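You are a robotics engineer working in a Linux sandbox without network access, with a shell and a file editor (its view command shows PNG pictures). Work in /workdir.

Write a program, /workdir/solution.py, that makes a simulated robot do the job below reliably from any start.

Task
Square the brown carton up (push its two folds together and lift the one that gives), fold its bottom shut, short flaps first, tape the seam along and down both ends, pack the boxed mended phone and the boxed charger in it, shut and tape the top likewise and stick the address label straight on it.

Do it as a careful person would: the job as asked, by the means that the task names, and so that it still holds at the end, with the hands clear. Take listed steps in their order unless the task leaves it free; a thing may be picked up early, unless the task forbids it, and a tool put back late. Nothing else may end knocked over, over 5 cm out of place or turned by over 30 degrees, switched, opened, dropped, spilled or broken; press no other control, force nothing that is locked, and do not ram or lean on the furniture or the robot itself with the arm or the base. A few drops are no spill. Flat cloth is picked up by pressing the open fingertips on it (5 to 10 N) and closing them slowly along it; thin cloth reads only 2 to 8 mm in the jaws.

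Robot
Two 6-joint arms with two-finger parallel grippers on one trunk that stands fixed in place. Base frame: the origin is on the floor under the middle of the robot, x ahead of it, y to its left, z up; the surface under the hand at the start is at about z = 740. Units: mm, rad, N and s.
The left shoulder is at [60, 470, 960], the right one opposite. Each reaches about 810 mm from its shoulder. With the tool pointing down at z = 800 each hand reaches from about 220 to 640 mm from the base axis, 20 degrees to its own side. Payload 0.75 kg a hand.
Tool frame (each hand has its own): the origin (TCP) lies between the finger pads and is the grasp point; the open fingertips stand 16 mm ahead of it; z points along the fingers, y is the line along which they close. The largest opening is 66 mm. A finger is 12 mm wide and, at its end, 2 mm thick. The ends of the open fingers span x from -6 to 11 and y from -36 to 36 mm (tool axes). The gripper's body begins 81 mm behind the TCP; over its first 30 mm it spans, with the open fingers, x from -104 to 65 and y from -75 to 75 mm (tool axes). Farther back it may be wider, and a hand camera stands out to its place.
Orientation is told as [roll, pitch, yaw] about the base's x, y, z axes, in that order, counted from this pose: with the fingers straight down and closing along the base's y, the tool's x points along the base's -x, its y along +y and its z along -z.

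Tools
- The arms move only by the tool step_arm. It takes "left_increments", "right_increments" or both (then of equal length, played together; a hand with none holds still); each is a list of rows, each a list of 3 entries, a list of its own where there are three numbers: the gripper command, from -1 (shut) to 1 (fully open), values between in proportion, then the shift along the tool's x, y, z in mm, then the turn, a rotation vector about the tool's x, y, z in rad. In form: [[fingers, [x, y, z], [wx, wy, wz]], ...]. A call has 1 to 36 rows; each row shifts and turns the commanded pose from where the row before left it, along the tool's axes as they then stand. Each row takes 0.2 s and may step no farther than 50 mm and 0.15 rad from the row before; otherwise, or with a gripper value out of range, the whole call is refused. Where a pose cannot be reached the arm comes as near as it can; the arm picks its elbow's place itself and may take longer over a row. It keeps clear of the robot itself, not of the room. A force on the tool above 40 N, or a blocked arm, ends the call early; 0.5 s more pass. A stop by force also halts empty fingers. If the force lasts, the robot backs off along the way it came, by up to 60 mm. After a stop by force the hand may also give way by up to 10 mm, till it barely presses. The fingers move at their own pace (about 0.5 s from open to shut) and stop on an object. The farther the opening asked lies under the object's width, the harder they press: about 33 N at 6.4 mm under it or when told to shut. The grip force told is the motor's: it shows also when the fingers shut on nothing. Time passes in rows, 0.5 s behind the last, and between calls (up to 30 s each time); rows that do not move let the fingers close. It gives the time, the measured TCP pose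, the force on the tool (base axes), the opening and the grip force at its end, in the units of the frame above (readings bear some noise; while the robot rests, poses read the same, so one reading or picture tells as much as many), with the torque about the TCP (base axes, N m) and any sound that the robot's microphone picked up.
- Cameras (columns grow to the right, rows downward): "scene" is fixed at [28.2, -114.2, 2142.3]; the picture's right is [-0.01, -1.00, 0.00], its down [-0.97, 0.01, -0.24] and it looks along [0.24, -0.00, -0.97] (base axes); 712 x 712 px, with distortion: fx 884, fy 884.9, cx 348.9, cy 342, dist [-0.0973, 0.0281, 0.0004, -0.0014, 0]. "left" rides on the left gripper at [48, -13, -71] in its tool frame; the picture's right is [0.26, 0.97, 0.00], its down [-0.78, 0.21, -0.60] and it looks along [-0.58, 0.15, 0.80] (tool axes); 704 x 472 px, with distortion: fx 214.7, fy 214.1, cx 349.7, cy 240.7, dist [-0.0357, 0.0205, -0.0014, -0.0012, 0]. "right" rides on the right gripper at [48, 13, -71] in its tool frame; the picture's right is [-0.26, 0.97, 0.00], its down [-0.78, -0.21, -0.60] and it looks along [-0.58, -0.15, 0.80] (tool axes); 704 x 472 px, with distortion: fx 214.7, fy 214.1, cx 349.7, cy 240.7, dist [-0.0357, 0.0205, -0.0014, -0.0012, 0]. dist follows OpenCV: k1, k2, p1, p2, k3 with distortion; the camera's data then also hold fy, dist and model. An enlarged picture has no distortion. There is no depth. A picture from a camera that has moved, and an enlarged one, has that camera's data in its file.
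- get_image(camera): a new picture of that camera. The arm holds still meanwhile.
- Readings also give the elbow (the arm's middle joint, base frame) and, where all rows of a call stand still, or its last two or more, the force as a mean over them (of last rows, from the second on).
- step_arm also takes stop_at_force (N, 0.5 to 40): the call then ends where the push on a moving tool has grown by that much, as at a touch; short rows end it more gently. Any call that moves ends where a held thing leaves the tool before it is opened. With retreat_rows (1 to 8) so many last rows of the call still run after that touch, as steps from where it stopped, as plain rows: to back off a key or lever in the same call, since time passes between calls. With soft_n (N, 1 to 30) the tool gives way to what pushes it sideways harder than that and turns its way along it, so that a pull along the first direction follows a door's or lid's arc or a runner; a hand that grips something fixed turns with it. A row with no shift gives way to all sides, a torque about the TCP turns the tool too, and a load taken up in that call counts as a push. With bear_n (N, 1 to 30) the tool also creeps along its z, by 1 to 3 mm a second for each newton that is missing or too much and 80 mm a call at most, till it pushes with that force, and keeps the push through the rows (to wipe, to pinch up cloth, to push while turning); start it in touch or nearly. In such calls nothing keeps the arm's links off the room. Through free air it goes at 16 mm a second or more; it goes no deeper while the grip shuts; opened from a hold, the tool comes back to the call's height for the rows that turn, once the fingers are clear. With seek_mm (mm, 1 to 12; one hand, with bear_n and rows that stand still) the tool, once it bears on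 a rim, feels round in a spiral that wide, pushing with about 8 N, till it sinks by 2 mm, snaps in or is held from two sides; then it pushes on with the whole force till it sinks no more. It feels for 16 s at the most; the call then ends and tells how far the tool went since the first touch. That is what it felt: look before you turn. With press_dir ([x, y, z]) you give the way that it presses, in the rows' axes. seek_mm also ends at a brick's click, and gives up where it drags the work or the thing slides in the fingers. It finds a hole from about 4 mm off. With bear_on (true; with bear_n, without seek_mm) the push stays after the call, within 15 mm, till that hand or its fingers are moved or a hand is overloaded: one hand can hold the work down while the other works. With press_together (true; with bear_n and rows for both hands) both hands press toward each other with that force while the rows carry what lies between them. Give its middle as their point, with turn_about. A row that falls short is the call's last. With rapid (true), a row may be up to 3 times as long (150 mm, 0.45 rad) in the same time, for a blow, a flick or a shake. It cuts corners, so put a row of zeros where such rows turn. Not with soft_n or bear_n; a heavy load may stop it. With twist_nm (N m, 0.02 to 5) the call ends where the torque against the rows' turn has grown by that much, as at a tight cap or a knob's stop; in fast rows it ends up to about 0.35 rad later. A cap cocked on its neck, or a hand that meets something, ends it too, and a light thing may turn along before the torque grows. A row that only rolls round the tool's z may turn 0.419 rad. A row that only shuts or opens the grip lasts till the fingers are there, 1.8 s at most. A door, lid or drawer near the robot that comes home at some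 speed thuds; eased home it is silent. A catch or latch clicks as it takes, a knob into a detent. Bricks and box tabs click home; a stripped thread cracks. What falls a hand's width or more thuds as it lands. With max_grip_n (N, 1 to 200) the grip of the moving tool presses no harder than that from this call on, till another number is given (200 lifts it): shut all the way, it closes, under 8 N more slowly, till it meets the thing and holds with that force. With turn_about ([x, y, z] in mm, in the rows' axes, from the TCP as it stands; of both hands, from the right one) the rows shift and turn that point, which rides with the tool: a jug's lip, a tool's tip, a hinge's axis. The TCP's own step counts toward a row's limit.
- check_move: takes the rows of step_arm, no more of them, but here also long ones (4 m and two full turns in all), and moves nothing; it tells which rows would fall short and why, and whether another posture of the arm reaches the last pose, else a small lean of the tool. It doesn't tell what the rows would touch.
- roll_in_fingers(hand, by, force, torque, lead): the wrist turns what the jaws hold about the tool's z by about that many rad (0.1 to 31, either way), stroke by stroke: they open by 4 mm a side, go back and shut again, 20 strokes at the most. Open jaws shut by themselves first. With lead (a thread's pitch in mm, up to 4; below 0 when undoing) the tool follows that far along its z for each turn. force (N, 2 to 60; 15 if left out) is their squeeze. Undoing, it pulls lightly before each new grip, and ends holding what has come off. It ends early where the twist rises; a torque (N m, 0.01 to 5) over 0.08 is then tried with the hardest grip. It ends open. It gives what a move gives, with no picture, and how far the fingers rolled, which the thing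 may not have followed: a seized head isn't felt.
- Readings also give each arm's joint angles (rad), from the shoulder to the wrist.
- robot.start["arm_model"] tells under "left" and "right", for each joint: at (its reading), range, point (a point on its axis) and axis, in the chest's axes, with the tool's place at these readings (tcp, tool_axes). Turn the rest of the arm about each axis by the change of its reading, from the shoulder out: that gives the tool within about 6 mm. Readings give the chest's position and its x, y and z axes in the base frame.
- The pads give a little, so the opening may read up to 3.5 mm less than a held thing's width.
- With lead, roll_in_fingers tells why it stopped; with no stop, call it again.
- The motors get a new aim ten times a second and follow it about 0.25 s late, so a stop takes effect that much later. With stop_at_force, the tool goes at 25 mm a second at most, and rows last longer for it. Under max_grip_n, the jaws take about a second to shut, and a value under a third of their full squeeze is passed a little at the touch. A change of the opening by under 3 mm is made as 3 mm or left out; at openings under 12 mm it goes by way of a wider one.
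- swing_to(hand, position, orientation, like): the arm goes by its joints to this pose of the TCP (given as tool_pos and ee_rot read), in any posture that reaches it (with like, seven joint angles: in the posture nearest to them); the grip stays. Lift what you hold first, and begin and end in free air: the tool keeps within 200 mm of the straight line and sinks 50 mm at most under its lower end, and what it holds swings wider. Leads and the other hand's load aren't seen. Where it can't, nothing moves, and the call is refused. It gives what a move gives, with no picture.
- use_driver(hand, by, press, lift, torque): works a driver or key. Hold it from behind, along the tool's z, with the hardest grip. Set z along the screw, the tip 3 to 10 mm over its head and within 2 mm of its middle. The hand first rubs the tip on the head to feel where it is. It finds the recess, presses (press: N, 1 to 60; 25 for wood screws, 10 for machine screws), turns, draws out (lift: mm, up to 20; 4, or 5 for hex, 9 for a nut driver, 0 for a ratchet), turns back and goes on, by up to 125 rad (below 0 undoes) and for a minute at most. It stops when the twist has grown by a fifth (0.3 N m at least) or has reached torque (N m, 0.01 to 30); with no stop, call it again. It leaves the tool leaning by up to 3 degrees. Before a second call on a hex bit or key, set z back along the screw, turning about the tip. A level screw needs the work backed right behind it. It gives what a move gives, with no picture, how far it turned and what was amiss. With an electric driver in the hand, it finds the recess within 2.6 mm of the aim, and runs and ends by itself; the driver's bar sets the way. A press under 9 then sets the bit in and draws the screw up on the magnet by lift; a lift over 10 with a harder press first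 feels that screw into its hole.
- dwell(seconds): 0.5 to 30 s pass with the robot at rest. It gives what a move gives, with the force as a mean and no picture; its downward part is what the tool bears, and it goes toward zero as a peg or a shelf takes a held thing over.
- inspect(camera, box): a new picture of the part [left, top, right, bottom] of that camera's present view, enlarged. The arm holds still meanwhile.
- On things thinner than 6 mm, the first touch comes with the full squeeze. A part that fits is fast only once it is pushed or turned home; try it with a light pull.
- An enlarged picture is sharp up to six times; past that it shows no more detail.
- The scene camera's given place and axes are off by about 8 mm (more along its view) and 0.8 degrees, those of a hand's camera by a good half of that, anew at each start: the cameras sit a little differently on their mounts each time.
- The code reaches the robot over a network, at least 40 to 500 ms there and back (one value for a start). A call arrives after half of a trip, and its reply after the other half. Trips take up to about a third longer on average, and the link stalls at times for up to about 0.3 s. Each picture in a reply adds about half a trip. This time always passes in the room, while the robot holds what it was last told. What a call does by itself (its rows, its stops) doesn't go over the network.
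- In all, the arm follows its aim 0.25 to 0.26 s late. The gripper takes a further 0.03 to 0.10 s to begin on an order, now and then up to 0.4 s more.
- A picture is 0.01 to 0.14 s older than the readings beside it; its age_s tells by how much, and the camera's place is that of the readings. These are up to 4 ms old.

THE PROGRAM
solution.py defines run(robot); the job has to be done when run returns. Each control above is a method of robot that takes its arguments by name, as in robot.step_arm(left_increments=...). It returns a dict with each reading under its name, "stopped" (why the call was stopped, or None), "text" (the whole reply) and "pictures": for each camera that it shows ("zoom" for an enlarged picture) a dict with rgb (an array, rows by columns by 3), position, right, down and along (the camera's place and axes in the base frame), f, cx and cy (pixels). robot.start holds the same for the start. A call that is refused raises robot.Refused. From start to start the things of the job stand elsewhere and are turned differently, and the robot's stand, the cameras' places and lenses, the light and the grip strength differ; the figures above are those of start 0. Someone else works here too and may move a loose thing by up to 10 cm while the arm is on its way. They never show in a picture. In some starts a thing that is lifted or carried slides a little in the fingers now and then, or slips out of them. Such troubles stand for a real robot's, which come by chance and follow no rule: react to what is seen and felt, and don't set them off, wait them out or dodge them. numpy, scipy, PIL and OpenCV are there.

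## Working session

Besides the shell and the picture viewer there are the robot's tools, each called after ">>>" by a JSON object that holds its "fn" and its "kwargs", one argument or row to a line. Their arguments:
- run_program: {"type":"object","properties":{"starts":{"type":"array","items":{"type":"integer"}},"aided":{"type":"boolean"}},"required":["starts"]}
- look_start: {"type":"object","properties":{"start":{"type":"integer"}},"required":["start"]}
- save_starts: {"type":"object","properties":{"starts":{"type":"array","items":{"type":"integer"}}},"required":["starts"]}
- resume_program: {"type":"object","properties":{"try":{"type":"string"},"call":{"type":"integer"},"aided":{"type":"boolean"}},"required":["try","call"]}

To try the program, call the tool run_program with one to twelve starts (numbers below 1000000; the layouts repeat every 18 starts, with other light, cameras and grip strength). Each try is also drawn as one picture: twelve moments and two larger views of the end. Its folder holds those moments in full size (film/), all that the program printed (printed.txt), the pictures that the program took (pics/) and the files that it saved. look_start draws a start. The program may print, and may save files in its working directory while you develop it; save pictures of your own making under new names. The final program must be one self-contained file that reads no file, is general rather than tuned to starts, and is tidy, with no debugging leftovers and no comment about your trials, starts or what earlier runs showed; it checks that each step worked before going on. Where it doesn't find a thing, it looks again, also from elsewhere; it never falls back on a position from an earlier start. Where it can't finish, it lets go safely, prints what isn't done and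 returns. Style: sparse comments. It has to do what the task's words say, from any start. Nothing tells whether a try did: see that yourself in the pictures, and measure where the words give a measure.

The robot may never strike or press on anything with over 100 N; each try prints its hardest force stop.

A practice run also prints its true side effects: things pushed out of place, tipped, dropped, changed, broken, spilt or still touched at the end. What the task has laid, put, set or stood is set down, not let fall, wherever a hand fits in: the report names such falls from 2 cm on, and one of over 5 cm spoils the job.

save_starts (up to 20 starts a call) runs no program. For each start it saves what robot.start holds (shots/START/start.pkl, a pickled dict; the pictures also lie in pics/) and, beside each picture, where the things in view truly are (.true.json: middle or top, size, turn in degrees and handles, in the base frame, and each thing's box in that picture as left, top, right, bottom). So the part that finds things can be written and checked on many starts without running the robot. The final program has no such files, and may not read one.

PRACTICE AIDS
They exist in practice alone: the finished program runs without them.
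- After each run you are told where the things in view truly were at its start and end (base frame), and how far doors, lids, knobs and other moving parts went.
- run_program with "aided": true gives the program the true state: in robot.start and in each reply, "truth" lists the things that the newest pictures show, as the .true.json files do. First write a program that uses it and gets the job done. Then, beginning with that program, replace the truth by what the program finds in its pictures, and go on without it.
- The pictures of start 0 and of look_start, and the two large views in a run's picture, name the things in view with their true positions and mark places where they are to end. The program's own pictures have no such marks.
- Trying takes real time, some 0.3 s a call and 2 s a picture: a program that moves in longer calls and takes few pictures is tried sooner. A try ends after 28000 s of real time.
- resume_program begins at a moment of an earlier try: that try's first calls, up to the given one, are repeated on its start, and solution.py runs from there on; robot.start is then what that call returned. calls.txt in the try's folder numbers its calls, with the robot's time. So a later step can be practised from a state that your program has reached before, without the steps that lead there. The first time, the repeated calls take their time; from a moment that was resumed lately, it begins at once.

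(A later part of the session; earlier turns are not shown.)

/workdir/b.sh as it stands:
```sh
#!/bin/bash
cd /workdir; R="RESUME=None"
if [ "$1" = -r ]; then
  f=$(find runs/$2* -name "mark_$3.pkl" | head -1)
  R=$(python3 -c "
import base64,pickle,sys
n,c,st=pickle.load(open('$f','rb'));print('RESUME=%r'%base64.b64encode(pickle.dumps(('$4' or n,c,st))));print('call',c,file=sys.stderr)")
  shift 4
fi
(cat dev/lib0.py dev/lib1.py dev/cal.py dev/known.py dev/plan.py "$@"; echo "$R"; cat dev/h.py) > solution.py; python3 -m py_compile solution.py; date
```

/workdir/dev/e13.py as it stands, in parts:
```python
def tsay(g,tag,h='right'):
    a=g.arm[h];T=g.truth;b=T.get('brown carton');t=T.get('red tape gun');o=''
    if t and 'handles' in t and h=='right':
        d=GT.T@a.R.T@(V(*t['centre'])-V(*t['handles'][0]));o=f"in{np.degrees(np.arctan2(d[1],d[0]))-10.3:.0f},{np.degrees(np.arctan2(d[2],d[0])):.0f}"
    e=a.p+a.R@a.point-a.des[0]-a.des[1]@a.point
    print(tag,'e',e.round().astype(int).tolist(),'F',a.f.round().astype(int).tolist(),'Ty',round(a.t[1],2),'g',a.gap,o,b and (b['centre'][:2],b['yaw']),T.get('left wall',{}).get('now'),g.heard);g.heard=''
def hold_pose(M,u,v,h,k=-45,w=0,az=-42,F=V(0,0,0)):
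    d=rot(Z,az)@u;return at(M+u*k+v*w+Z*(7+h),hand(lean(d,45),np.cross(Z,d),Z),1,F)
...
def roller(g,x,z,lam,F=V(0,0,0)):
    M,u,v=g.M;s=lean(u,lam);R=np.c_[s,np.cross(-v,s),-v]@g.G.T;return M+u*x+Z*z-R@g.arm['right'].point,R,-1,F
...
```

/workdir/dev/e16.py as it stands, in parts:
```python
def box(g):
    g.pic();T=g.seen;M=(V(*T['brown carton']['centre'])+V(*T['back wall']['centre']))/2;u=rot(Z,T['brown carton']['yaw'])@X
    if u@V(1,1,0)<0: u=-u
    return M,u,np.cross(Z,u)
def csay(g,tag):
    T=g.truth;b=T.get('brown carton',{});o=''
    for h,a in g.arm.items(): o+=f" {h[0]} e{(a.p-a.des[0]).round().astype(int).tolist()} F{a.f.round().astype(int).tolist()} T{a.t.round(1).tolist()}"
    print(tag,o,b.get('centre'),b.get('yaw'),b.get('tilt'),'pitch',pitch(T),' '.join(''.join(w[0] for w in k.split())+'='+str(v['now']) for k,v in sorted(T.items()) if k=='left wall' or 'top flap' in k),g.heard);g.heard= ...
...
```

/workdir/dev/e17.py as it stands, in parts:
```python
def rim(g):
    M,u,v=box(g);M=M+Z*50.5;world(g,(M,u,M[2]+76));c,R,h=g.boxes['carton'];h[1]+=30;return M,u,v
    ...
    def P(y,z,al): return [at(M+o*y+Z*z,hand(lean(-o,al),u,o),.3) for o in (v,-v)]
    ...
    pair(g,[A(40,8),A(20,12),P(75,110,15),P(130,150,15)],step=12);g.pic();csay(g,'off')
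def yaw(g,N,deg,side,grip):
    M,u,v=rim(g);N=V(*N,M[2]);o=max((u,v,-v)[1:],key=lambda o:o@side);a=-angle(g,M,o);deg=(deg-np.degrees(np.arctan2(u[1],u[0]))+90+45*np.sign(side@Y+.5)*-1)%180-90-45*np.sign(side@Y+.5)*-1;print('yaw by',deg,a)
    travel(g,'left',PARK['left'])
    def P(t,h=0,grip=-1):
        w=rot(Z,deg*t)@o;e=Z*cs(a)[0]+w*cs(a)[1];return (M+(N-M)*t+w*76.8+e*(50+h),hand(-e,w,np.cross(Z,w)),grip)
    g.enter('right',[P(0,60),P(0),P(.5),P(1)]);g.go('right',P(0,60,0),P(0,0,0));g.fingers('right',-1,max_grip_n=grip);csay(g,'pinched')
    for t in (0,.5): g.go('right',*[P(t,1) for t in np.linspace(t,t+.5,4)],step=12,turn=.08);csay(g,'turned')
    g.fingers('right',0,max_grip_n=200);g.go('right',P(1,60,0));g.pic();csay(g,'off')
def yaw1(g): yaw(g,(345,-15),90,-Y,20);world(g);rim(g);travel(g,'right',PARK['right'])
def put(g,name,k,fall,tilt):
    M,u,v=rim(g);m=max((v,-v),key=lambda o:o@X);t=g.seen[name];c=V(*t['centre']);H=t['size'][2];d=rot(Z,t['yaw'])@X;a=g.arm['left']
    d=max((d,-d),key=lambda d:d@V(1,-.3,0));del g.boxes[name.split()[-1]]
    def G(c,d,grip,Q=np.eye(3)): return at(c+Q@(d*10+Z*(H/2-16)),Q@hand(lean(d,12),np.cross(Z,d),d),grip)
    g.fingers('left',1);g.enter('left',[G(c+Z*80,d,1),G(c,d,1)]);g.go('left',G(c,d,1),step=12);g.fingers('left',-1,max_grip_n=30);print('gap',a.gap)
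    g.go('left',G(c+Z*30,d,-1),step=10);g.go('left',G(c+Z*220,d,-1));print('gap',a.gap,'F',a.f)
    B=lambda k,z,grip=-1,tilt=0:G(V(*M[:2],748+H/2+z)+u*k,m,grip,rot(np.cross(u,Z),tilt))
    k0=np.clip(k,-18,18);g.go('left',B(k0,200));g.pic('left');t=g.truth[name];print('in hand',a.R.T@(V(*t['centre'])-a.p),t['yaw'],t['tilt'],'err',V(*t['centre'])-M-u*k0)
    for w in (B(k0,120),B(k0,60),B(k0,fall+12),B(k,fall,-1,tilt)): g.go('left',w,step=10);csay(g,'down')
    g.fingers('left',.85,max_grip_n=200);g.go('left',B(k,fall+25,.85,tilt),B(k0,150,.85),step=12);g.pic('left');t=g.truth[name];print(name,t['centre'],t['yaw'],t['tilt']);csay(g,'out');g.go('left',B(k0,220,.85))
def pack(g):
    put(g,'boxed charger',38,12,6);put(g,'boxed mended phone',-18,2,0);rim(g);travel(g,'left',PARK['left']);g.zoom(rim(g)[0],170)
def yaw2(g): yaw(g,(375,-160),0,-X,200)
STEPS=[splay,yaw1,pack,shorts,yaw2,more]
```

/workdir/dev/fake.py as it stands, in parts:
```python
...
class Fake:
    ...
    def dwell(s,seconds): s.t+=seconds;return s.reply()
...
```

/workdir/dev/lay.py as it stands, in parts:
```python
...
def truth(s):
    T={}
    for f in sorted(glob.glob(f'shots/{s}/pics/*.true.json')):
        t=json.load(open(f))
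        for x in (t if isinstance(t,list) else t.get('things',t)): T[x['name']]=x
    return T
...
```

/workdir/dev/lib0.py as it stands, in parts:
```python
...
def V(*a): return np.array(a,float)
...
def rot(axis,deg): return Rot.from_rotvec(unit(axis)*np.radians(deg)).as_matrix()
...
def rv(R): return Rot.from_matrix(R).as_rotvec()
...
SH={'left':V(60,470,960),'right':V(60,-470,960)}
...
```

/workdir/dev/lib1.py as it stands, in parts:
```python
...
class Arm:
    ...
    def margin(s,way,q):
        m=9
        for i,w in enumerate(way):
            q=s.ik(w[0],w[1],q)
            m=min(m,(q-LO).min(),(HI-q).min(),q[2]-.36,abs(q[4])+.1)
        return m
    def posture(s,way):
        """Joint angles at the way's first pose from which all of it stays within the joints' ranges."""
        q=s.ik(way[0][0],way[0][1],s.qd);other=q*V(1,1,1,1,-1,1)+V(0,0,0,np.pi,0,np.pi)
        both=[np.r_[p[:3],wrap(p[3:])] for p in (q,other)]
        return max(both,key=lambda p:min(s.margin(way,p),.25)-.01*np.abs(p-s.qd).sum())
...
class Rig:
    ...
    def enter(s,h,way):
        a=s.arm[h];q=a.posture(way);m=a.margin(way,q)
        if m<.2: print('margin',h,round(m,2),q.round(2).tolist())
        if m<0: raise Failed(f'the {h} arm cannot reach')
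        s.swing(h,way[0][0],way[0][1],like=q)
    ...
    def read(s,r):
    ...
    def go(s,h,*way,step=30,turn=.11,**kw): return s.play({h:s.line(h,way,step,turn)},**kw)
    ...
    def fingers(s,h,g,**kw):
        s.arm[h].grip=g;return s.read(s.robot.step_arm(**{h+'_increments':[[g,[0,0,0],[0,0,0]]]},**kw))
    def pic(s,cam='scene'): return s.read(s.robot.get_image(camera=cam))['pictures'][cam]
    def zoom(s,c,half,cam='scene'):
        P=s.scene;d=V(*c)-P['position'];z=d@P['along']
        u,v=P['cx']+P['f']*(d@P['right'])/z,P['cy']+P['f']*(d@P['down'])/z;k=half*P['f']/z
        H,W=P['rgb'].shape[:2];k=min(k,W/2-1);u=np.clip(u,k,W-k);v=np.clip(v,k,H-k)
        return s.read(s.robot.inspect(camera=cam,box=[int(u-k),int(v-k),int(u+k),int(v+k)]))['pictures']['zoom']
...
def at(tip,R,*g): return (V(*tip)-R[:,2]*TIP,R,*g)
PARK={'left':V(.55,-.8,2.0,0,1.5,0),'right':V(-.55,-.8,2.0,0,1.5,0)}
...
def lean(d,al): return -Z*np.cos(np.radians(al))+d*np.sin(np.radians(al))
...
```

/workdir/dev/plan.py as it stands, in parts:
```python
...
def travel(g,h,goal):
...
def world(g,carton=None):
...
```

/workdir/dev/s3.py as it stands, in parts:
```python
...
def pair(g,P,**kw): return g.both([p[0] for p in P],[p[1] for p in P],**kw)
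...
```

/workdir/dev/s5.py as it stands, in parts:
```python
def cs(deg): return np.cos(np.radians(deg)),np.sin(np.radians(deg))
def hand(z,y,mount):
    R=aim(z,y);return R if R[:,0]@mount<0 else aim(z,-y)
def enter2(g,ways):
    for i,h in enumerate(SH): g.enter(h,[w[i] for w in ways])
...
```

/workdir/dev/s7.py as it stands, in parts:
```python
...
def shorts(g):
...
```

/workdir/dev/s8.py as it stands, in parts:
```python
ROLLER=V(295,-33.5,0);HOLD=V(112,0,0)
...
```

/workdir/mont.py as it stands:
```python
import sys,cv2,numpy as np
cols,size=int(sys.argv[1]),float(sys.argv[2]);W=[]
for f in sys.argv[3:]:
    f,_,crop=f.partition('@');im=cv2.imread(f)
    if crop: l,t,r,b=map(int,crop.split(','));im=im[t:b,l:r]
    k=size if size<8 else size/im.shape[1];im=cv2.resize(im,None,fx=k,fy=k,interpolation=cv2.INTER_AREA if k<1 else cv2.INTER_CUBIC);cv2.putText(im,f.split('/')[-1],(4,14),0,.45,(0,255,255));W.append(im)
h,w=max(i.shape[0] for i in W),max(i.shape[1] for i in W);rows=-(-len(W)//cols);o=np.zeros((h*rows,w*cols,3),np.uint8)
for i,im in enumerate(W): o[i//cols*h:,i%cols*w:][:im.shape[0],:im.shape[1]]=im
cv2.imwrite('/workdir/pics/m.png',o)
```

```bash
cd /workdir && python3 - <<'E'
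s=open('dev/e17.py').read()
s=s.replace("hand(-e,w,np.cross(Z,w)),grip)","hand(-e,w,sg*np.cross(Z,w)),grip)")
s=s.replace("    g.enter('right',[P(0,60),P(0),P(.5),P(1)])","    m={};b=g.arm['right']\n    for sg in (1,-1): W=[P(t) for t in np.linspace(0,1,9)];m[sg]=b.margin(W,b.posture(W))\n    sg=max(m,key=m.get);print(m)\n    g.enter('right',[P(0,60)]+[P(t) for t in np.linspace(0,1,9)])")
s=s.replace("(345,-15)","(340,0)").replace("k0=np.clip(k,-18,18)","k0=18").replace("'boxed charger',38,12,6","'boxed charger',-38,12,-6").replace("phone',-18,2,0","phone',18,2,0").replace("B(k0,200)","B(k0,185)").replace("B(k0,220,.85)","B(k0,175,.85)").replace("c+Z*220","c+Z*195")
s=s.replace("STEPS=","shorts0=shorts;rim0=rim\ndef shorts(g):\n    global rim\n    rim=lambda g:(lambda M,u,v:(M,-u,-v))(*rim0(g));shorts0(g);rim=rim0\nSTEPS=")
open('dev/e17.py','w').write(s)
E
F="dev/s1.py dev/s3.py dev/s4.py dev/s5.py dev/s7.py dev/s8.py dev/e13.py dev/e16.py"; ./b.sh -r 054 more splay $F dev/e17.py; python3 dev/fake.py "csay=lambda *a:0" splay "angle=lambda *a:-27" yaw1 "box=lambda g:(V(340,0,792),Y,-X)" pack shorts yaw2
```

```text
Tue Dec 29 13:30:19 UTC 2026
== splay cpu1 39s [r joints 12@1]
yaw by -90.0 27
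{1: np.float64(-0.1166708629828519), -1: np.float64(0.0007686091606120549)}
margin right 0.0 [0.4, 0.08, 1.96, 0.56, 0.99, -3.01]
== yaw1 cpu1 45s [r joints -0@6]
gap 0
gap 0.0 F [0. 0. 0.]
in hand [ -5.9 207.3 219.6] 180.0 0 err [ 61.  202.  -87.5]
boxed charger [401.0, 220.0, 755.0] 180.0 0
gap 0
gap 0.0 F [0. 0. 0.]
in hand [119.3 204.1 201.3] 0.0 0 err [-67.  198.  -77.5]
boxed mended phone [273.0, 216.0, 765.0] 0.0 0
== pack cpu1 71s [l table 11@3] [l platform 27@22] [l phone -19@23] [l charger -14@4]
== shorts cpu0 53s [arms 25@9]
yaw by 90.0 27
{1: np.float64(-0.7274229793706439), -1: np.float64(-0.13436800386182313)}
margin right -0.13 [1.42, 0.45, 1.41, -0.46, 1.26, 0.01]
FAILED the right arm cannot reach
== yaw2 cpu0 8s call 263
```

```bash
cd /workdir && python3 - <<'E'
s=open('dev/e17.py').read()
i=s.index('def yaw(');j=s.index('def put')
b=s[i:j].replace("'left'","'L'").replace("'right'","'left'").replace("'L'","'right'")
b=b.replace("deg=(deg-np.degrees(np.arctan2(u[1],u[0]))+90+45*np.sign(side@Y+.5)*-1)%180-90-45*np.sign(side@Y+.5)*-1","deg=(deg-np.degrees(np.arctan2(o[1],o[0]))+180)%360-180").replace("90,-Y,20","180,Y,20").replace(";world(g);rim(g);travel(g,'left',PARK['left'])","")
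s=s[:i]+b+s[j:];s=s.replace("yaw(g,(375,-160),0,-X,200)","yaw(g,(375,-160),90,-X,200)")
open('dev/e17.py','w').write(s)
E
F="dev/s1.py dev/s3.py dev/s4.py dev/s5.py dev/s7.py dev/s8.py dev/e13.py dev/e16.py"; ./b.sh -r 054 more splay $F dev/e17.py; python3 dev/fake.py "csay=lambda *a:0" splay "angle=lambda *a:-27" yaw1 "box=lambda g:(V(340,0,792),Y,-X)" pack shorts yaw2 | grep -v '^gap\|^in hand\|^boxed'
```

```text
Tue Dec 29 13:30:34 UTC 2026
== splay cpu1 39s [r joints 12@1]
yaw by 90.0 27
{1: np.float64(0.5839727675548039), -1: np.float64(-0.09442877600690114)}
== yaw1 cpu0 33s 
== pack cpu1 74s [l table 11@5] [l platform 27@24] [l phone -19@25] [l charger -14@6]
== shorts cpu0 53s [arms 25@9]
yaw by -90.0 27
{1: np.float64(0.4456804502011279), -1: np.float64(-0.40031928794175853)}
== yaw2 cpu0 28s call 263
```

>>> {"fn": "resume_program", "kwargs": {
  "try": "054_start17",
  "call": 263,
  "aided": true
}}

```text
start 17: the program ran to its end; ended at 762 s after 104 calls; force stops 0; side effects: none; picture: runs/055_start17/film.png
truly, at the start (base frame, mm): brown carton middle [435.0, -138.0, 742.0], turned -92.0 degrees; boxed mended phone middle [252.0, 91.0, 765.0], turned -98.0 degrees; brown carton inside top [390.0, -136.0, 818.0], turned -92.0 degrees; boxed charger middle [347.0, 77.0, 755.0], turned 167.0 degrees; address label middle [523.0, 110.0, 815.0], turned -62.0 degrees; brown carton back wall middle [430.0, -288.0, 751.0], turned to 178.0 degrees (shut 90.0, open 0.0); brown carton back bottom flap middle [341.0, -285.0, 751.0], turned to 0.0 degrees (shut 90.0, open 0.0); brown carton back top flap middle [518.0, -291.0, 751.0], turned to 0.0 degrees (shut 90.0, open 0.0); brown carton front bottom flap middle [346.0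, -135.0, 742.0], turned to 0.0 degrees (shut 90.0, open 0.0); brown carton left wall middle [436.0, -103.0, 748.0], turned to 2.0 degrees (shut 90.0, open 0.0); brown carton left bottom flap middle [351.0, -100.0, 748.0], turned to 0.0 degrees (shut 90.0, open 0.0); brown carton front top flap middle [523.0, -141.0, 742.0], turned to 0.0 degrees (shut 90.0, open 0.0); brown carton left top flap middle [521.0, -106.0, 748.0], turned to 0.0 degrees (shut 90.0, open 0.0); label feeder middle [546.0, 122.0, 777.0], turned -62.0 degrees; red tape gun middle [394.0, -521.0, 769.0], turned 10.0 degrees; leaflet middle [716.0, -282.0, 873.0], turned -97.0 degrees
truly, at the end (base frame, mm): brown carton middle [385.0, -235.0, 792.0], turned -179.0 degrees; boxed mended phone middle [396.0, -160.0, 771.0], turned -89.0 degrees; brown carton inside top [384.0, -158.0, 748.0], turned -179.0 degrees; boxed charger middle [340.0, -158.0, 762.0], turned 90.0 degrees; address label middle [524.0, 110.0, 815.0], turned -62.0 degrees; brown carton back top flap middle [376.0, -70.0, 880.0], turned to -16.7 degrees (shut 90.0, open 0.0); brown carton back wall middle [376.0, -81.0, 792.0], turned to 92.6 degrees (shut 90.0, open 0.0); brown carton right top flap middle [307.0, -157.0, 836.0], turned to 94.0 degrees (shut 90.0, open 0.0); brown carton left top flap middle [454.0, -159.0, 837.0], turned to 93.1 degrees (shut 90.0, open 0.0); brown carton front top flap middle [385.0, -248.0, 879.0], turned to -19.9 degrees (shut 90.0, open 0.0); brown carton back bottom flap middle [377.0, -120.0, 742.0], turned to 90.1 degrees (shut 90.0, open 0.0); brown carton right wall middle [269.0, -159.0, 792.0], turned to 87.4 degrees (shut 90.0, open 0.0); brown carton left wall middle [492.0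, -157.0, 792.0], turned to 87.4 degrees (shut 90.0, open 0.0); brown carton right bottom flap middle [307.0, -157.0, 746.0], turned to 89.8 degrees (shut 90.0, open 0.0); brown carton left bottom flap middle [454.0, -159.0, 746.0], turned to 89.8 degrees (shut 90.0, open 0.0); brown carton front bottom flap middle [384.0, -197.0, 742.0], turned to 90.1 degrees (shut 90.0, open 0.0)
truly, parts that move: brown carton back wall turns from 90 (shut) to 0 (open) degrees: 178 at the start, 92.5 to 178 on the way, 92.6 at the end; brown carton back bottom flap turns from 90 (shut) to 0 (open) degrees: 0 at the start, 0 to 90.4 on the way, 90.1 at the end; brown carton back top flap turns from 90 (shut) to 0 (open) degrees: 0 at the start, -38.8 to 0.3 on the way, -16.7 at the end; brown carton front bottom flap turns from 90 (shut) to 0 (open) degrees: 0 at the start, 0 to 90.3 on the way, 90.1 at the end; brown carton left wall turns from 90 (shut) to 0 (open) degrees: 2 at the start, 2 to 87.5 on the way, 87.4 at the end; brown carton left bottom flap turns from 90 (shut) to 0 (open) degrees: 0 at the start, 0 to 93.1 on the way, 89.8 at the end; brown carton front top flap turns from 90 (shut) to 0 (open) degrees: 0 at the start, -44.5 to 0.7 on the way, -19.9 at the end; brown carton left top flap turns from 90 (shut) to 0 (open) degrees: 0 at the start, 0 to 153.5 on the way, 93.1 at the end
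[0.2, 0.0, 0.0] r e[0, 0, -2] F[0, 0, 0] T[-0.0, -0.0, 0.0] [414.0, 3.0, 792.0] -90.0 90 pitch -180 btf=-16.9 ftf=-19.9 ltf=1.2 lw=87.4 rtf=0.0 
down  l e[0, 0, -4] F[1, -2, 4] T[0.2, 0.4, 0.1] r e[0, 0, -2] F[0, 0, 0] T[0.0, 0.0, 0.0] [414.0, 3.0, 792.0] -90.0 90 pitch -180 btf=-16.9 ftf=-19.9 ltf=1.2 lw=87.4 rtf=0.0 
boxed mended phone [339.0, 15.0, 771.0] 0.0 5
out  l e[-2, -2, -2] F[-1, 2, -4] T[-0.1, -0.1, -0.0] r e[0, 0, -2] F[0, 0, 0] T[0.0, 0.0, 0.0] [414.0, 3.0, 792.0] -90.0 90 pitch -180 btf=-16.9 ftf=-19.9 ltf=1.2 lw=87.4 rtf=0.0 
to100 t=698.5 |l [361,70,840] e[4,1,4] F[-3,9,4] g0 |r [360,-71,841] e[3,-1,5] F[-3,-8,5] g0 | box[415,2,792] y-90 t90 | bbf=90.3 btf=-16.9 fbf=90.2 ftf=-19.9 lbf=89.9 ltf=94.7 lw=87.4 rbf=90 rtf=93 rw=87.4
to140 t=700.4 |l [358,77,815] e[1,-3,4] F[-2,2,2] g0 |r [360,-79,817] e[3,3,6] F[-3,-3,3] g0 | box[415,2,792] y-90 t90 | bbf=90.3 btf=-16.9 fbf=90.2 ftf=-19.9 lbf=89.9 ltf=131.3 lw=87.4 rbf=89.9 rtf=128.7 rw=87.4
to160 t=701.9 |l [357,89,805] e[0,-3,2] F[2,-6,3] g0 |r [358,-90,806] e[1,3,4] F[2,3,3] g0 | box[415,2,792] y-90 t90 | bbf=90.2 btf=-16.9 fbf=90.2 ftf=-19.9 lbf=89.9 ltf=150.9 lw=87.4 rbf=89.9 rtf=150.9 rw=87.4
to175 t=703.4 |l [355,91,805] e[-2,-10,6] F[5,-17,0] g0 |r [357,-92,805] e[0,11,5] F[4,17,-2] g0 | box[413,2,792] y-90 t90 | bbf=90.2 btf=-16.9 fbf=90.2 ftf=-19.9 lbf=89.9 ltf=153.5 lw=87.4 rbf=89.9 rtf=155.4 rw=87.4
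held t=729.2 | box[412,2,792] y-90 t90 | bbf=90.1 btf=-16.9 fbf=90.1 ftf=-19.9 lbf=89.8 ltf=153.3 lw=87.4 rbf=89.8 rtf=155 rw=87.4
off t=733.2 | box[412,2,792] y-90 t90 | bbf=90.1 btf=-16.9 fbf=90.1 ftf=-19.9 lbf=89.8 ltf=93.1 lw=87.4 rbf=89.8 rtf=94.1 rw=87.4
yaw by -90.0 16.9
{1: np.float64(0.27481234859735537), -1: np.float64(0.08406687462101115)}
pinched  l e[1, -1, -1] F[-2, 4, 3] T[-0.2, 0.0, -0.1] r e[-2, 1, -1] F[-1, 0, 0] T[0.0, 0.1, 0.0] [414.0, 2.0, 792.0] -90.0 90 pitch -180 btf=-15.7 ftf=-19.9 ltf=93.1 lw=87.4 rtf=94.1 
turned  l e[1, 0, -2] F[-3, 8, -1] T[0.2, -0.0, 0.2] r e[-1, 1, -1] F[-2, 0, -1] T[0.1, 0.0, -0.0] [418.0, -128.0, 792.0] -134.0 90 pitch -180 btf=-16.5 ftf=-19.9 ltf=93.1 lw=87.4 rtf=94.1 
turned  l e[0, 1, -2] F[-8, 13, -1] T[-0.0, -0.0, 0.1] r e[-1, 0, -1] F[0, 0, 0] T[0.1, 0.0, 0.0] [385.0, -235.0, 792.0] -179.0 90 pitch -180 btf=-16.7 ftf=-19.9 ltf=93.1 lw=87.4 rtf=94.0 
off  l e[0, 0, -1] F[0, 1, -3] T[-0.1, -0.1, -0.0] r e[-1, 0, -1] F[-1, 1, 0] T[0.0, 0.0, 0.0] [385.0, -235.0, 792.0] -179.0 90 pitch -180 btf=-16.7 ftf=-19.9 ltf=93.1 lw=87.4 rtf=94.0
```

```bash
cd /workdir && head -32 runs/055_start17/printed.txt | sed 's/T\[[^]]*\]//g; s/90 pitch -180//' | cut -c1-190; python3 mont.py 2 640 runs/055_start17/pics/*zoom.png $(ls runs/055_start17/pics/*left.png | head -3)
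```

```text
in  l e[-2, 0, 1] F[2, -2, 3]  r e[1, 2, 0] F[1, 0, 3]  [380.0, -187.0, 792.0] 180.0  btf=0.3 ftf=0.7 ltf=1.2 lw=87.4 rtf=0.0 
out  l e[-2, -1, 1] F[6, -10, 0]  r e[0, 3, 1] F[4, 6, 0]  [380.0, -188.0, 792.0] -180.0  btf=-6.5 ftf=-6.3 ltf=1.2 lw=87.4 rtf=0.0 
out  l e[-4, -7, 2] F[-5, 5, -2]  r e[-2, 6, 3] F[0, 5, -4]  [378.0, -188.0, 792.0] -180.0  btf=-16.5 ftf=-16.2 ltf=1.2 lw=87.4 rtf=0.0 
out  l e[-5, -7, 5] F[4, -14, 0]  r e[-3, 5, 3] F[2, 7, 5]  [378.0, -187.0, 792.0] -180.0  btf=-29.1 ftf=-32.5 ltf=1.2 lw=87.4 rtf=0.0 
out  l e[-4, -9, 12] F[6, -14, 4]  r e[0, 6, 7] F[4, 8, 4]  [378.0, -187.0, 792.0] -180.0  btf=-38.8 ftf=-44.5 ltf=1.2 lw=87.4 rtf=0.0 
off  l e[1, -1, 1] F[6, -8, 3]  r e[0, 1, -2] F[6, 3, 0]  [377.0, -186.0, 792.0] 180.0  btf=-16.9 ftf=-20.0 ltf=1.2 lw=87.4 rtf=0.0 
yaw by 90.0 16.9
{1: np.float64(0.49901046745346067), -1: np.float64(0.09328191577194778)}
pinched  l e[-1, -2, -4] F[2, -1, 8]  r e[-1, 0, -2] F[0, 0, 0]  [377.0, -187.0, 792.0] 180.0  btf=-16.5 ftf=-20.0 ltf=1.2 lw=87.4 rtf=0.0 
turned  l e[-1, 0, -2] F[4, -8, -2]  r e[-1, 0, -2] F[0, -1, 1]  [412.0, -106.0, 793.0] -135.0 89 pitch 179 btf=-17.3 ftf=-20.0 ltf=1.2 lw=87.4 rtf=0.0 
turned  l e[0, 0, -1] F[-2, 8, -2]  r e[-1, 0, -2] F[0, 0, 1]  [415.0, 2.0, 793.0] -90.0 89 pitch 179 btf=-17.5 ftf=-20.0 ltf=1.2 lw=87.4 rtf=0.0 
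off  l e[-1, -1, -1] F[0, 1, -3]  r e[-1, 0, -2] F[0, 0, 0]  [414.0, 3.0, 792.0] -90.0  btf=-16.9 ftf=-19.9 ltf=1.2 lw=87.4 rtf=0.0 
gap 47.9
gap 47.9 F [-0.3  0.7 -4. ]
in hand [ 8.5 -1.5 11.5] 180.0 0 err [  1.   -1.5 105.5]
down  l e[0, -1, -1] F[2, -1, 2]  r e[0, 0, -2] F[0, 0, 0]  [414.0, 3.0, 792.0] -90.0  btf=-16.9 ftf=-19.9 ltf=1.2 lw=87.4 rtf=0.0 
down  l e[0, -2, -2] F[1, -2, 2]  r e[0, 0, -2] F[0, -1, 1]  [414.0, 3.0, 792.0] -90.0  btf=-16.9 ftf=-19.9 ltf=1.2 lw=87.4 rtf=0.0 
down  l e[0, -2, -1] F[1, -2, 1]  r e[0, 0, -2] F[0, -1, 1]  [414.0, 3.0, 792.0] -90.0  btf=-16.9 ftf=-19.9 ltf=1.2 lw=87.4 rtf=0.0 
down  l e[-1, 0, -3] F[-3, 8, 1]  r e[0, 0, -2] F[0, -1, -1]  [414.0, 3.0, 792.0] -90.0  btf=-16.9 ftf=-19.9 ltf=1.2 lw=87.4 rtf=0.0 
boxed charger [337.0, -42.0, 762.0] 180.0 0
out  l e[2, 0, -2] F[0, 1, -3]  r e[0, 0, -2] F[0, 0, 0]  [414.0, 3.0, 792.0] -90.0  btf=-16.9 ftf=-19.9 ltf=1.2 lw=87.4 rtf=0.0 
gap 44.5
gap 44.5 F [-0.1  0.1 -4.5]
in hand [ 7.9 -2.1 21.4] 0.0 0 err [  3.   -1.5 114.5]
down  l e[-1, 0, -3] F[2, -2, 1]  r e[0, 0, -2] F[0, 1, 0]  [414.0, 3.0, 792.0] -90.0  btf=-16.9 ftf=-19.9 ltf=1.2 lw=87.4 rtf=0.0 
down  l e[0, -1, -2] F[2, -2, 0]  r e[0, 0, -2] F[0, 0, 0]  [414.0, 3.0, 792.0] -90.0  btf=-16.9 ftf=-19.9 ltf=1.2 lw=87.4 rtf=0.0 
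down  l e[-1, 1, -4] F[1, -1, 1]  r e[0, 0, -2] F[0, 0, 0]  [414.0, 3.0, 792.0] -90.0  btf=-16.9 ftf=-19.9 ltf=1.2 lw=87.4 rtf=0.0 
down  l e[0, 0, -4] F[1, -2, 4]  r e[0, 0, -2] F[0, 0, 0]  [414.0, 3.0, 792.0] -90.0  btf=-16.9 ftf=-19.9 ltf=1.2 lw=87.4 rtf=0.0 
boxed mended phone [339.0, 15.0, 771.0] 0.0 5
out  l e[-2, -2, -2] F[-1, 2, -4]  r e[0, 0, -2] F[0, 0, 0]  [414.0, 3.0, 792.0] -90.0  btf=-16.9 ftf=-19.9 ltf=1.2 lw=87.4 rtf=0.0 
to100 t=698.5 |l [361,70,840] e[4,1,4] F[-3,9,4] g0 |r [360,-71,841] e[3,-1,5] F[-3,-8,5] g0 | box[415,2,792] y-90 t90 | bbf=90.3 btf=-16.9 fbf=90.2 ftf=-19.9 lbf=89.9 ltf=94.7 lw=87.4 rbf=9
to140 t=700.4 |l [358,77,815] e[1,-3,4] F[-2,2,2] g0 |r [360,-79,817] e[3,3,6] F[-3,-3,3] g0 | box[415,2,792] y-90 t90 | bbf=90.3 btf=-16.9 fbf=90.2 ftf=-19.9 lbf=89.9 ltf=131.3 lw=87.4 rbf=
```

View /workdir/pics/m.png

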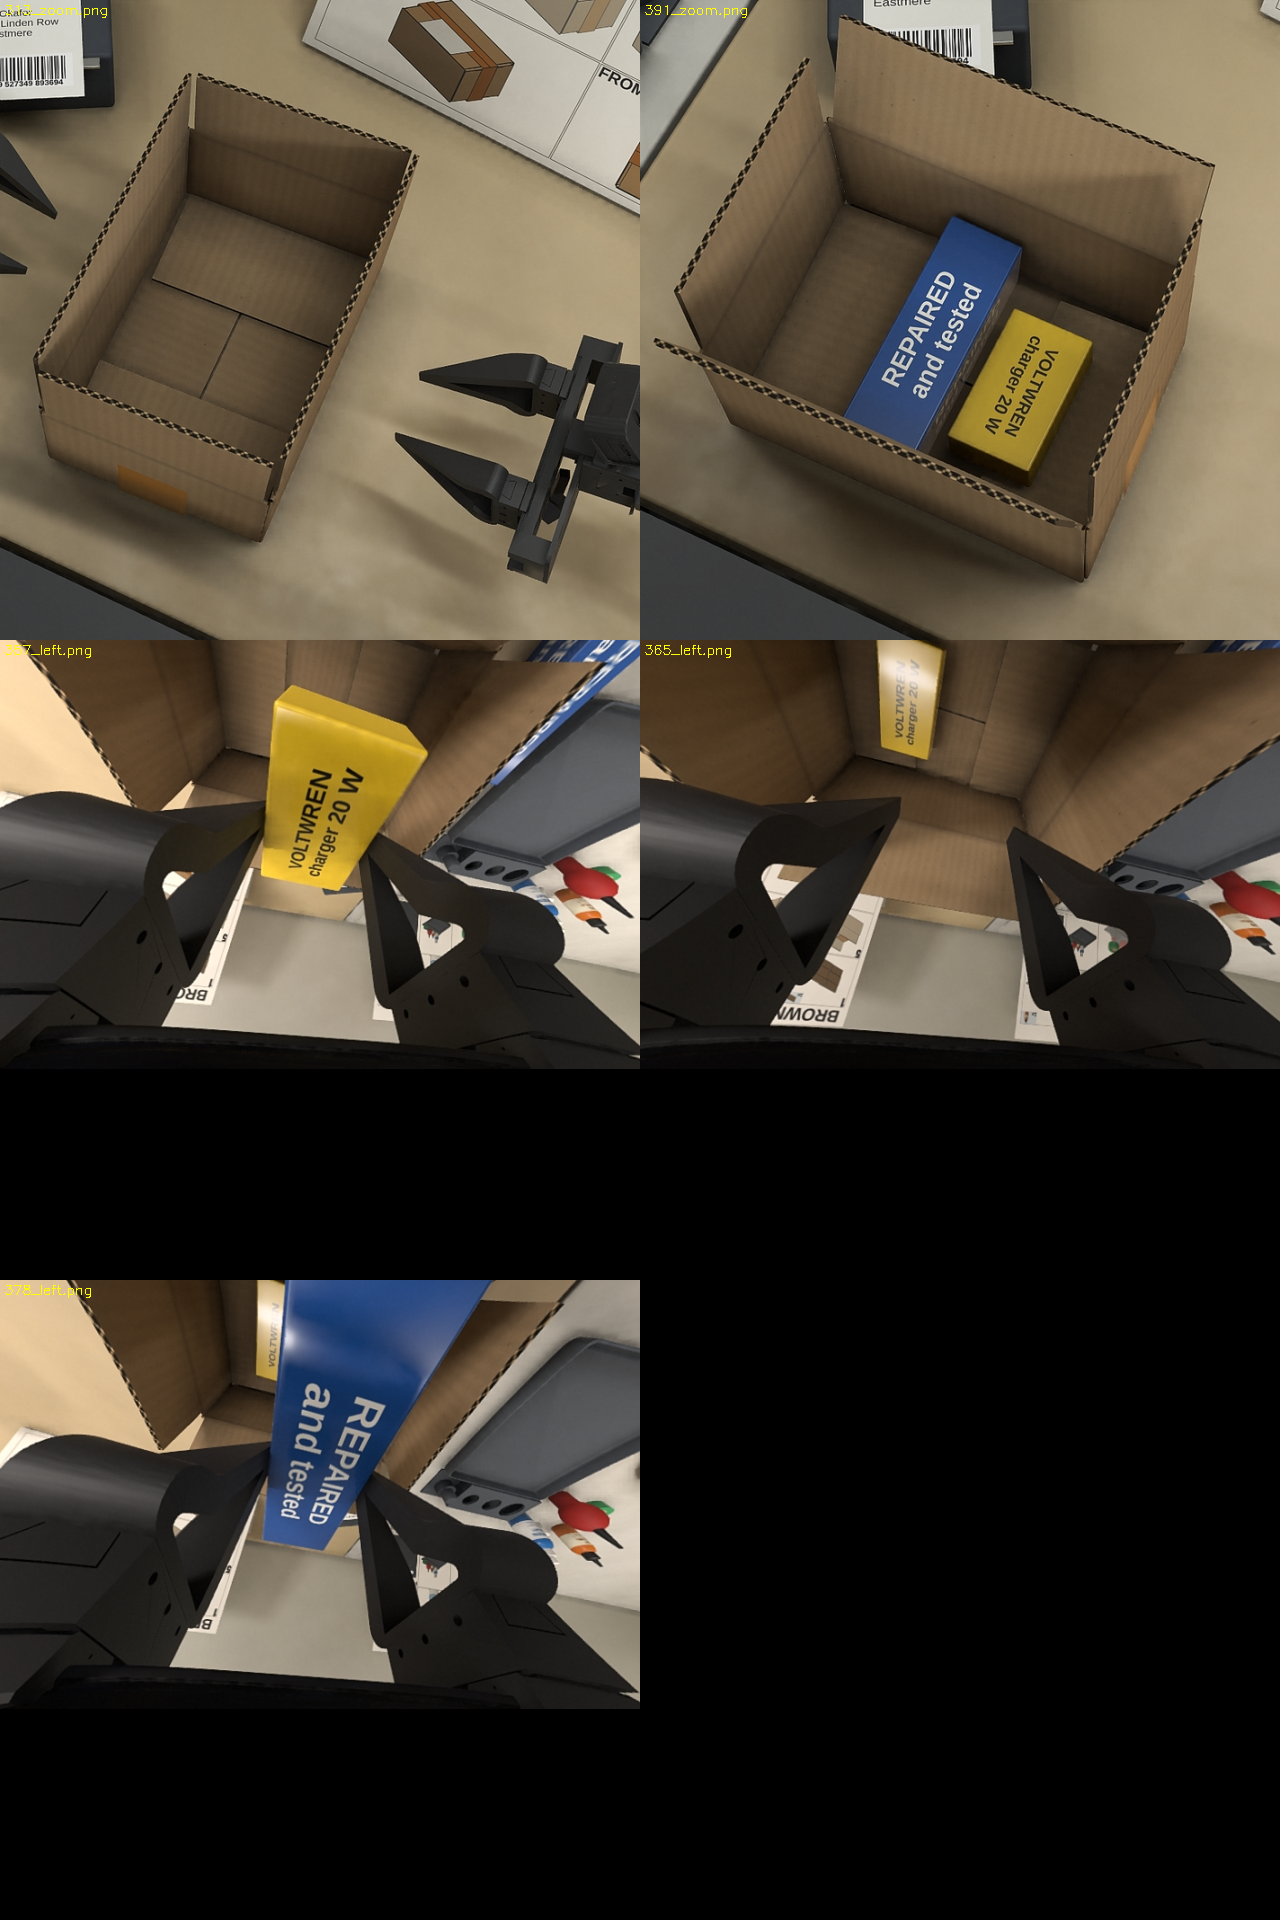

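```bash
cd /workdir
cut -c1-150 runs/051_start17/printed.txt | head -24; grep -n "free\|push\|^x\|^z\|eased\|top" runs/049_start17/printed.txt | cut -c1-110 | head -16
cat > dev/e18.py <<'E'
GT=np.c_[V(-cs(22)[0],0,cs(22)[1]),Y,V(-cs(22)[1],0,-cs(22)[0])]
def longs(g):
    M,u,v=rim(g)
    def P(a,r=46,off=0):
        c,s=cs(a);return [at(M+o*75+(Z*c-o*s)*r+(o*c+Z*s)*(5+off),hand(lean(-o,42),v,u),-1) for o in (v,-v)]
    for h in SH: g.fingers(h,-1)
    enter2(g,[P(-20,55,45),P(0),P(90)]);pair(g,[P(-20,46,20)])
    for a,b in ((-20,30),(30,70),(70,100)):
        pair(g,[P(a) for a in np.linspace(a,b,4)],step=8);csay(g,f'long{b}')
    dwell(g,20);pair(g,[P(a) for a in (80,60,40)]+[P(30,90,40)],step=15);g.pic();csay(g,'off');g.zoom(M,170)
def rim(g):
    M,u,v=box(g);M=M+Z*50.5;world(g,(M,u,M[2]+60));return M,u,v
def in_hand(g):
    a=g.arm['right'];g.pic('right');t=g.truth['red tape gun'];c,h=(a.R.T@(V(*p)-a.p) for p in (t['centre'],t['handles'][0]))
    d=GT.T@(c-h);g.G=GT@rot(Y,-np.degrees(np.arctan2(d[2],d[0])))@rot(Z,np.degrees(np.arctan2(d[1],np.hypot(d[0],d[2])))-10.3);a.point=c+g.G@(ROLLER-V(153.5,17,0));print('roller in hand',a.point,np.degrees(rv(GT.T@g.G)));g.seen.pop('red tape gun',0)
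def near(g):
    M,u,v=g.M;a=g.arm['right'];T=lambda *k:roller(g,*k);in_hand(g)
    for x,lam in ((-10,12),(-50,16),(-80,22),(-108,28)): g.go('right',T(x,15.6,lam,-Z*7),step=8,turn=.05);tsay(g,f'x{x}')
    g.go('right',T(-108,17,28),T(-122,17,50),T(-131,3,66),T(-131,-6,66),step=5,turn=.07);tsay(g,'corner');in_hand(g);t0=a.t[1];x=-129
    for i in range(4):
        g.go('right',T(x,-6,66,u*6));tsay(g,f'push{x}')
        if a.t[1]>t0+.22: break
        x+=3
    for z,lam in ((-24,64),(-42,61),(-50,60),(-56,60)): g.go('right',T(x,z,lam,u*6),step=5);tsay(g,f'z{z}')
    g.wall=x
def cut(g):
    M,u,v=g.M;T=lambda *k:roller(g,*k)
    for lam in (55,50,45,40,35,30):
        g.go('right',T(g.wall-max(0,40-lam)*.4,-56,lam,u*4),turn=.05);cut='snap' in g.heard;tsay(g,f'lam{lam}')
        if cut: break
    g.go('right',T(-145,-50,40),T(-160,30,40),step=10);tsay(g,'away')
    g.go('left',hold_pose(M,u,v,40,-20,54,-85),step=10);g.zoom(M-u*20,170)
STEPS=[longs,take_gun,press,tape,near,cut,back,more]
E
F="dev/s1.py dev/s3.py dev/s4.py dev/s5.py dev/s7.py dev/s8.py dev/e13.py dev/e16.py dev/e17.py"; ./b.sh -r 055 more longs $F dev/e18.py; python3 dev/fake.py "csay=tsay=gsay=lambda *a:0" "in_hand=lambda g:(setattr(g,'G',GT),setattr(g.arm['right'],'point',GT@(ROLLER-HOLD)))" longs take_gun press tape near cut back
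```

```text
x-10 e [0, 0, 0] F [6, 1, 3] Ty 0.06 g 21.7 in0,1 ([374.0, -240.0], -1.0) 87.4 rip rip 
x-50 e [2, -1, 0] F [6, 1, 3] Ty -0.01 g 21.7 in1,1 ([374.0, -240.0], -1.0) 87.4 rip rip 
x-80 e [2, -1, 0] F [6, 2, 3] Ty -0.1 g 21.7 in0,1 ([374.0, -240.0], -1.0) 87.4 rip 
x-108 e [3, -1, 0] F [5, 2, 2] Ty -0.26 g 21.7 in1,1 ([374.0, -240.0], -1.0) 87.4 rip rip 
corner e [-3, 1, -4] F [0, 0, 0] Ty 0.33 g 21.7 in1,1 ([374.0, -240.0], -1.0) 87.4 
push-129 e [0, 1, -1] F [-4, -5, -2] Ty 0.41 g 21.7 in0,1 ([374.0, -240.0], -1.0) 87.4 
push-126 e [-2, 2, -1] F [-8, -2, -2] Ty 0.47 g 21.7 in-1,2 ([374.0, -240.0], -1.0) 87.4 rip 
push-123 e [-4, 4, 0] F [-9, -3, 0] Ty 0.5 g 21.7 in-1,2 ([374.0, -240.0], -1.0) 87.4 
push-120 e [-6, 5, 0] F [-11, -3, 0] Ty 0.64 g 21.7 in-0,3 ([375.0, -239.0], 0.0) 87.4 
z-24 e [-5, 1, -4] F [-8, 2, 3] Ty 0.68 g 21.7 in-1,3 ([375.0, -239.0], 0.0) 87.5 rip 
z-42 e [-3, 0, -4] F [-4, 0, 3] Ty 0.61 g 21.7 in-1,3 ([377.0, -240.0], 0.0) 87.5 rip 
z-50 e [-3, 0, -3] F [-5, 2, 3] Ty 0.54 g 21.7 in-1,3 ([377.0, -240.0], 0.0) 87.5 
z-58 e [-3, -2, -4] F [-6, -1, 3] Ty 0.55 g 21.7 in-1,3 ([377.0, -240.0], 0.0) 87.5 
lam55 e [-2, 1, 0] F [-2, 1, -12] Ty 0.5 g 21.8 in-2,3 ([377.0, -240.0], 0.0) 87.5 
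lam45 e [-1, 1, 2] F [-2, 2, -10] Ty 0.45 g 21.8 in-1,3 ([377.0, -240.0], 0.0) 87.5 
lam40 e [-2, 1, 2] F [-1, 2, -11] Ty 0.5 g 21.8 in-1,3 ([377.0, -240.0], 0.0) 87.5 snap 
away e [-1, 0, 3] F [2, 1, -9] Ty 0.25 g 21.8 in-1,3 ([377.0, -240.0], 0.0) 87.5 
roller in hand [-184.2  -34.2  -12.2]
low 472.5 e[-0 0 -1] er[-0.4 1.2 -0.1] F[-6 2 -2] T[0.13, 0.33, 0.02] g21.7 c[160 18 4] h[66 2 -0] ([377, -239, 866], 0.0)fbf=90.3
down 476.4 e[-1 1 -1] er[ 0.2 0 -0.1] F[-0 -0 18] T[-0.3, 0.27, 0.03] g21.7 c[161 16 5] h[67 -0 -1] ([377, -239, 866], 0.0)fbf=90.3 lw=87.5
{'name': 'red tape gun', 'centre': [399.0, -520.0, 769.0], 'size': [307.0, 125.0, 58.0], 'yaw': 10.0, 'tilt': 0, 'foot_top_z': [740.0, 798.0], 'handle
2:free e [-1, 0, -1] F [8, 1, -6] Ty 0.06 g 21.7 in0,1 ([374.0, -238.0], -1.0) 87.4 
3:push e [7, -1, -1] F [12, 1, -5] Ty -0.72 g 21.8 in1,1 ([374.0, -238.0], -1.0) 87.4 
4:x102 e [9, -1, -2] F [13, 1, -6] Ty -0.77 g 22.6 in5,1 ([374.0, -238.0], -1.0) 87.4 
5:x90 e [9, -2, -2] F [13, 0, -6] Ty -0.83 g 23.4 in8,1 ([374.0, -238.0], -1.0) 87.4 
6:z-40 e [8, -3, -4] F [6, 0, -10] Ty -0.88 g 23.4 in8,1 ([374.0, -238.0], -1.0) 87.4 rip
7:z-22 e [8, -2, -3] F [6, -1, -10] Ty -0.89 g 23.4 in9,1 ([374.0, -238.0], -1.0) 87.4 rip
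8:z-2 e [7, -2, -3] F [5, 0, -8] Ty -0.82 g 23.4 in8,1 ([374.0, -237.0], -1.0) 87.4 rip
9:eased e [-1, -1, 0] F [-7, -1, -5] Ty 0.09 g 21.7 in2,1 ([374.0, -237.0], -1.0) 87.4 
10:top e [-4, 2, -1] F [3, 1, 4] Ty 0.2 g 21.7 in1,0 ([374.0, -237.0], -1.0) 87.4 rip
11:x80 e [0, 1, -1] F [8, 1, 3] Ty 0.11 g 21.7 in1,1 ([374.0, -237.0], -1.0) 87.4 rip
12:x55 e [1, 2, 0] F [7, 0, 3] Ty 0.11 g 21.7 in1,1 ([374.0, -237.0], -1.0) 87.4 rip
13:x30 e [1, 0, 0] F [8, 1, 3] Ty 0.05 g 21.7 in0,1 ([374.0, -237.0], -1.0) 87.4 rip
17:x-10 e [-1, 0, 0] F [6, 0, 2] Ty 0.09 g 21.7 in1,1 ([374.0, -240.0], -1.0) 87.4 rip
18:x-50 e [0, 0, 0] F [6, 1, 2] Ty 0.01 g 21.7 in0,2 ([374.0, -240.0], -1.0) 87.4 rip
19:x-80 e [2, -1, 0] F [5, 1, 3] Ty -0.14 g 21.7 in1,2 ([374.0, -240.0], -1.0) 87.4 rip
20:x-108 e [3, -2, 0] F [6, 1, 3] Ty -0.23 g 21.7 in0,1 ([374.0, -240.0], -1.0) 87.4 rip
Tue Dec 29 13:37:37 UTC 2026
== longs cpu0 50s 
== take_gun cpu0 21s [r q4 12@6] [r table 11@4] [r gun -29@4]
margin right -0.34 [0.25, 0.59, 1.31, 1.31, 1.22, 1.25]
FAILED the right arm cannot reach
== press cpu0 11s 
== tape cpu0 47s [l phone 21@32]
FAILED IK ('right', array([  96. , -163. ,  941.5]), [1.76, -0.05, 2.94, 3.74, 1.22, -1.31])
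== near cpu0 13s [l phone 21@0]
FAILED IK ('right', array([ 129.8, -162.4,  918.9]), [1.42, 0.03, 2.94, 3.34, 1.21, -1.02])
== cut cpu0 0s 
{'name': 'red tape gun', 'centre': [395.0, -520.0, 769.0], 'size': [307.0, 125.0, 58.0], 'yaw': 10.0, 'tilt': 0, 'foot_top_z': [740.0, 798.0], 'handles': [[306.0, -553.0, 769.0]]}
== back cpu1 40s [r q4 12@12] [r table 12@13] [r gun -29@12]call 367
```

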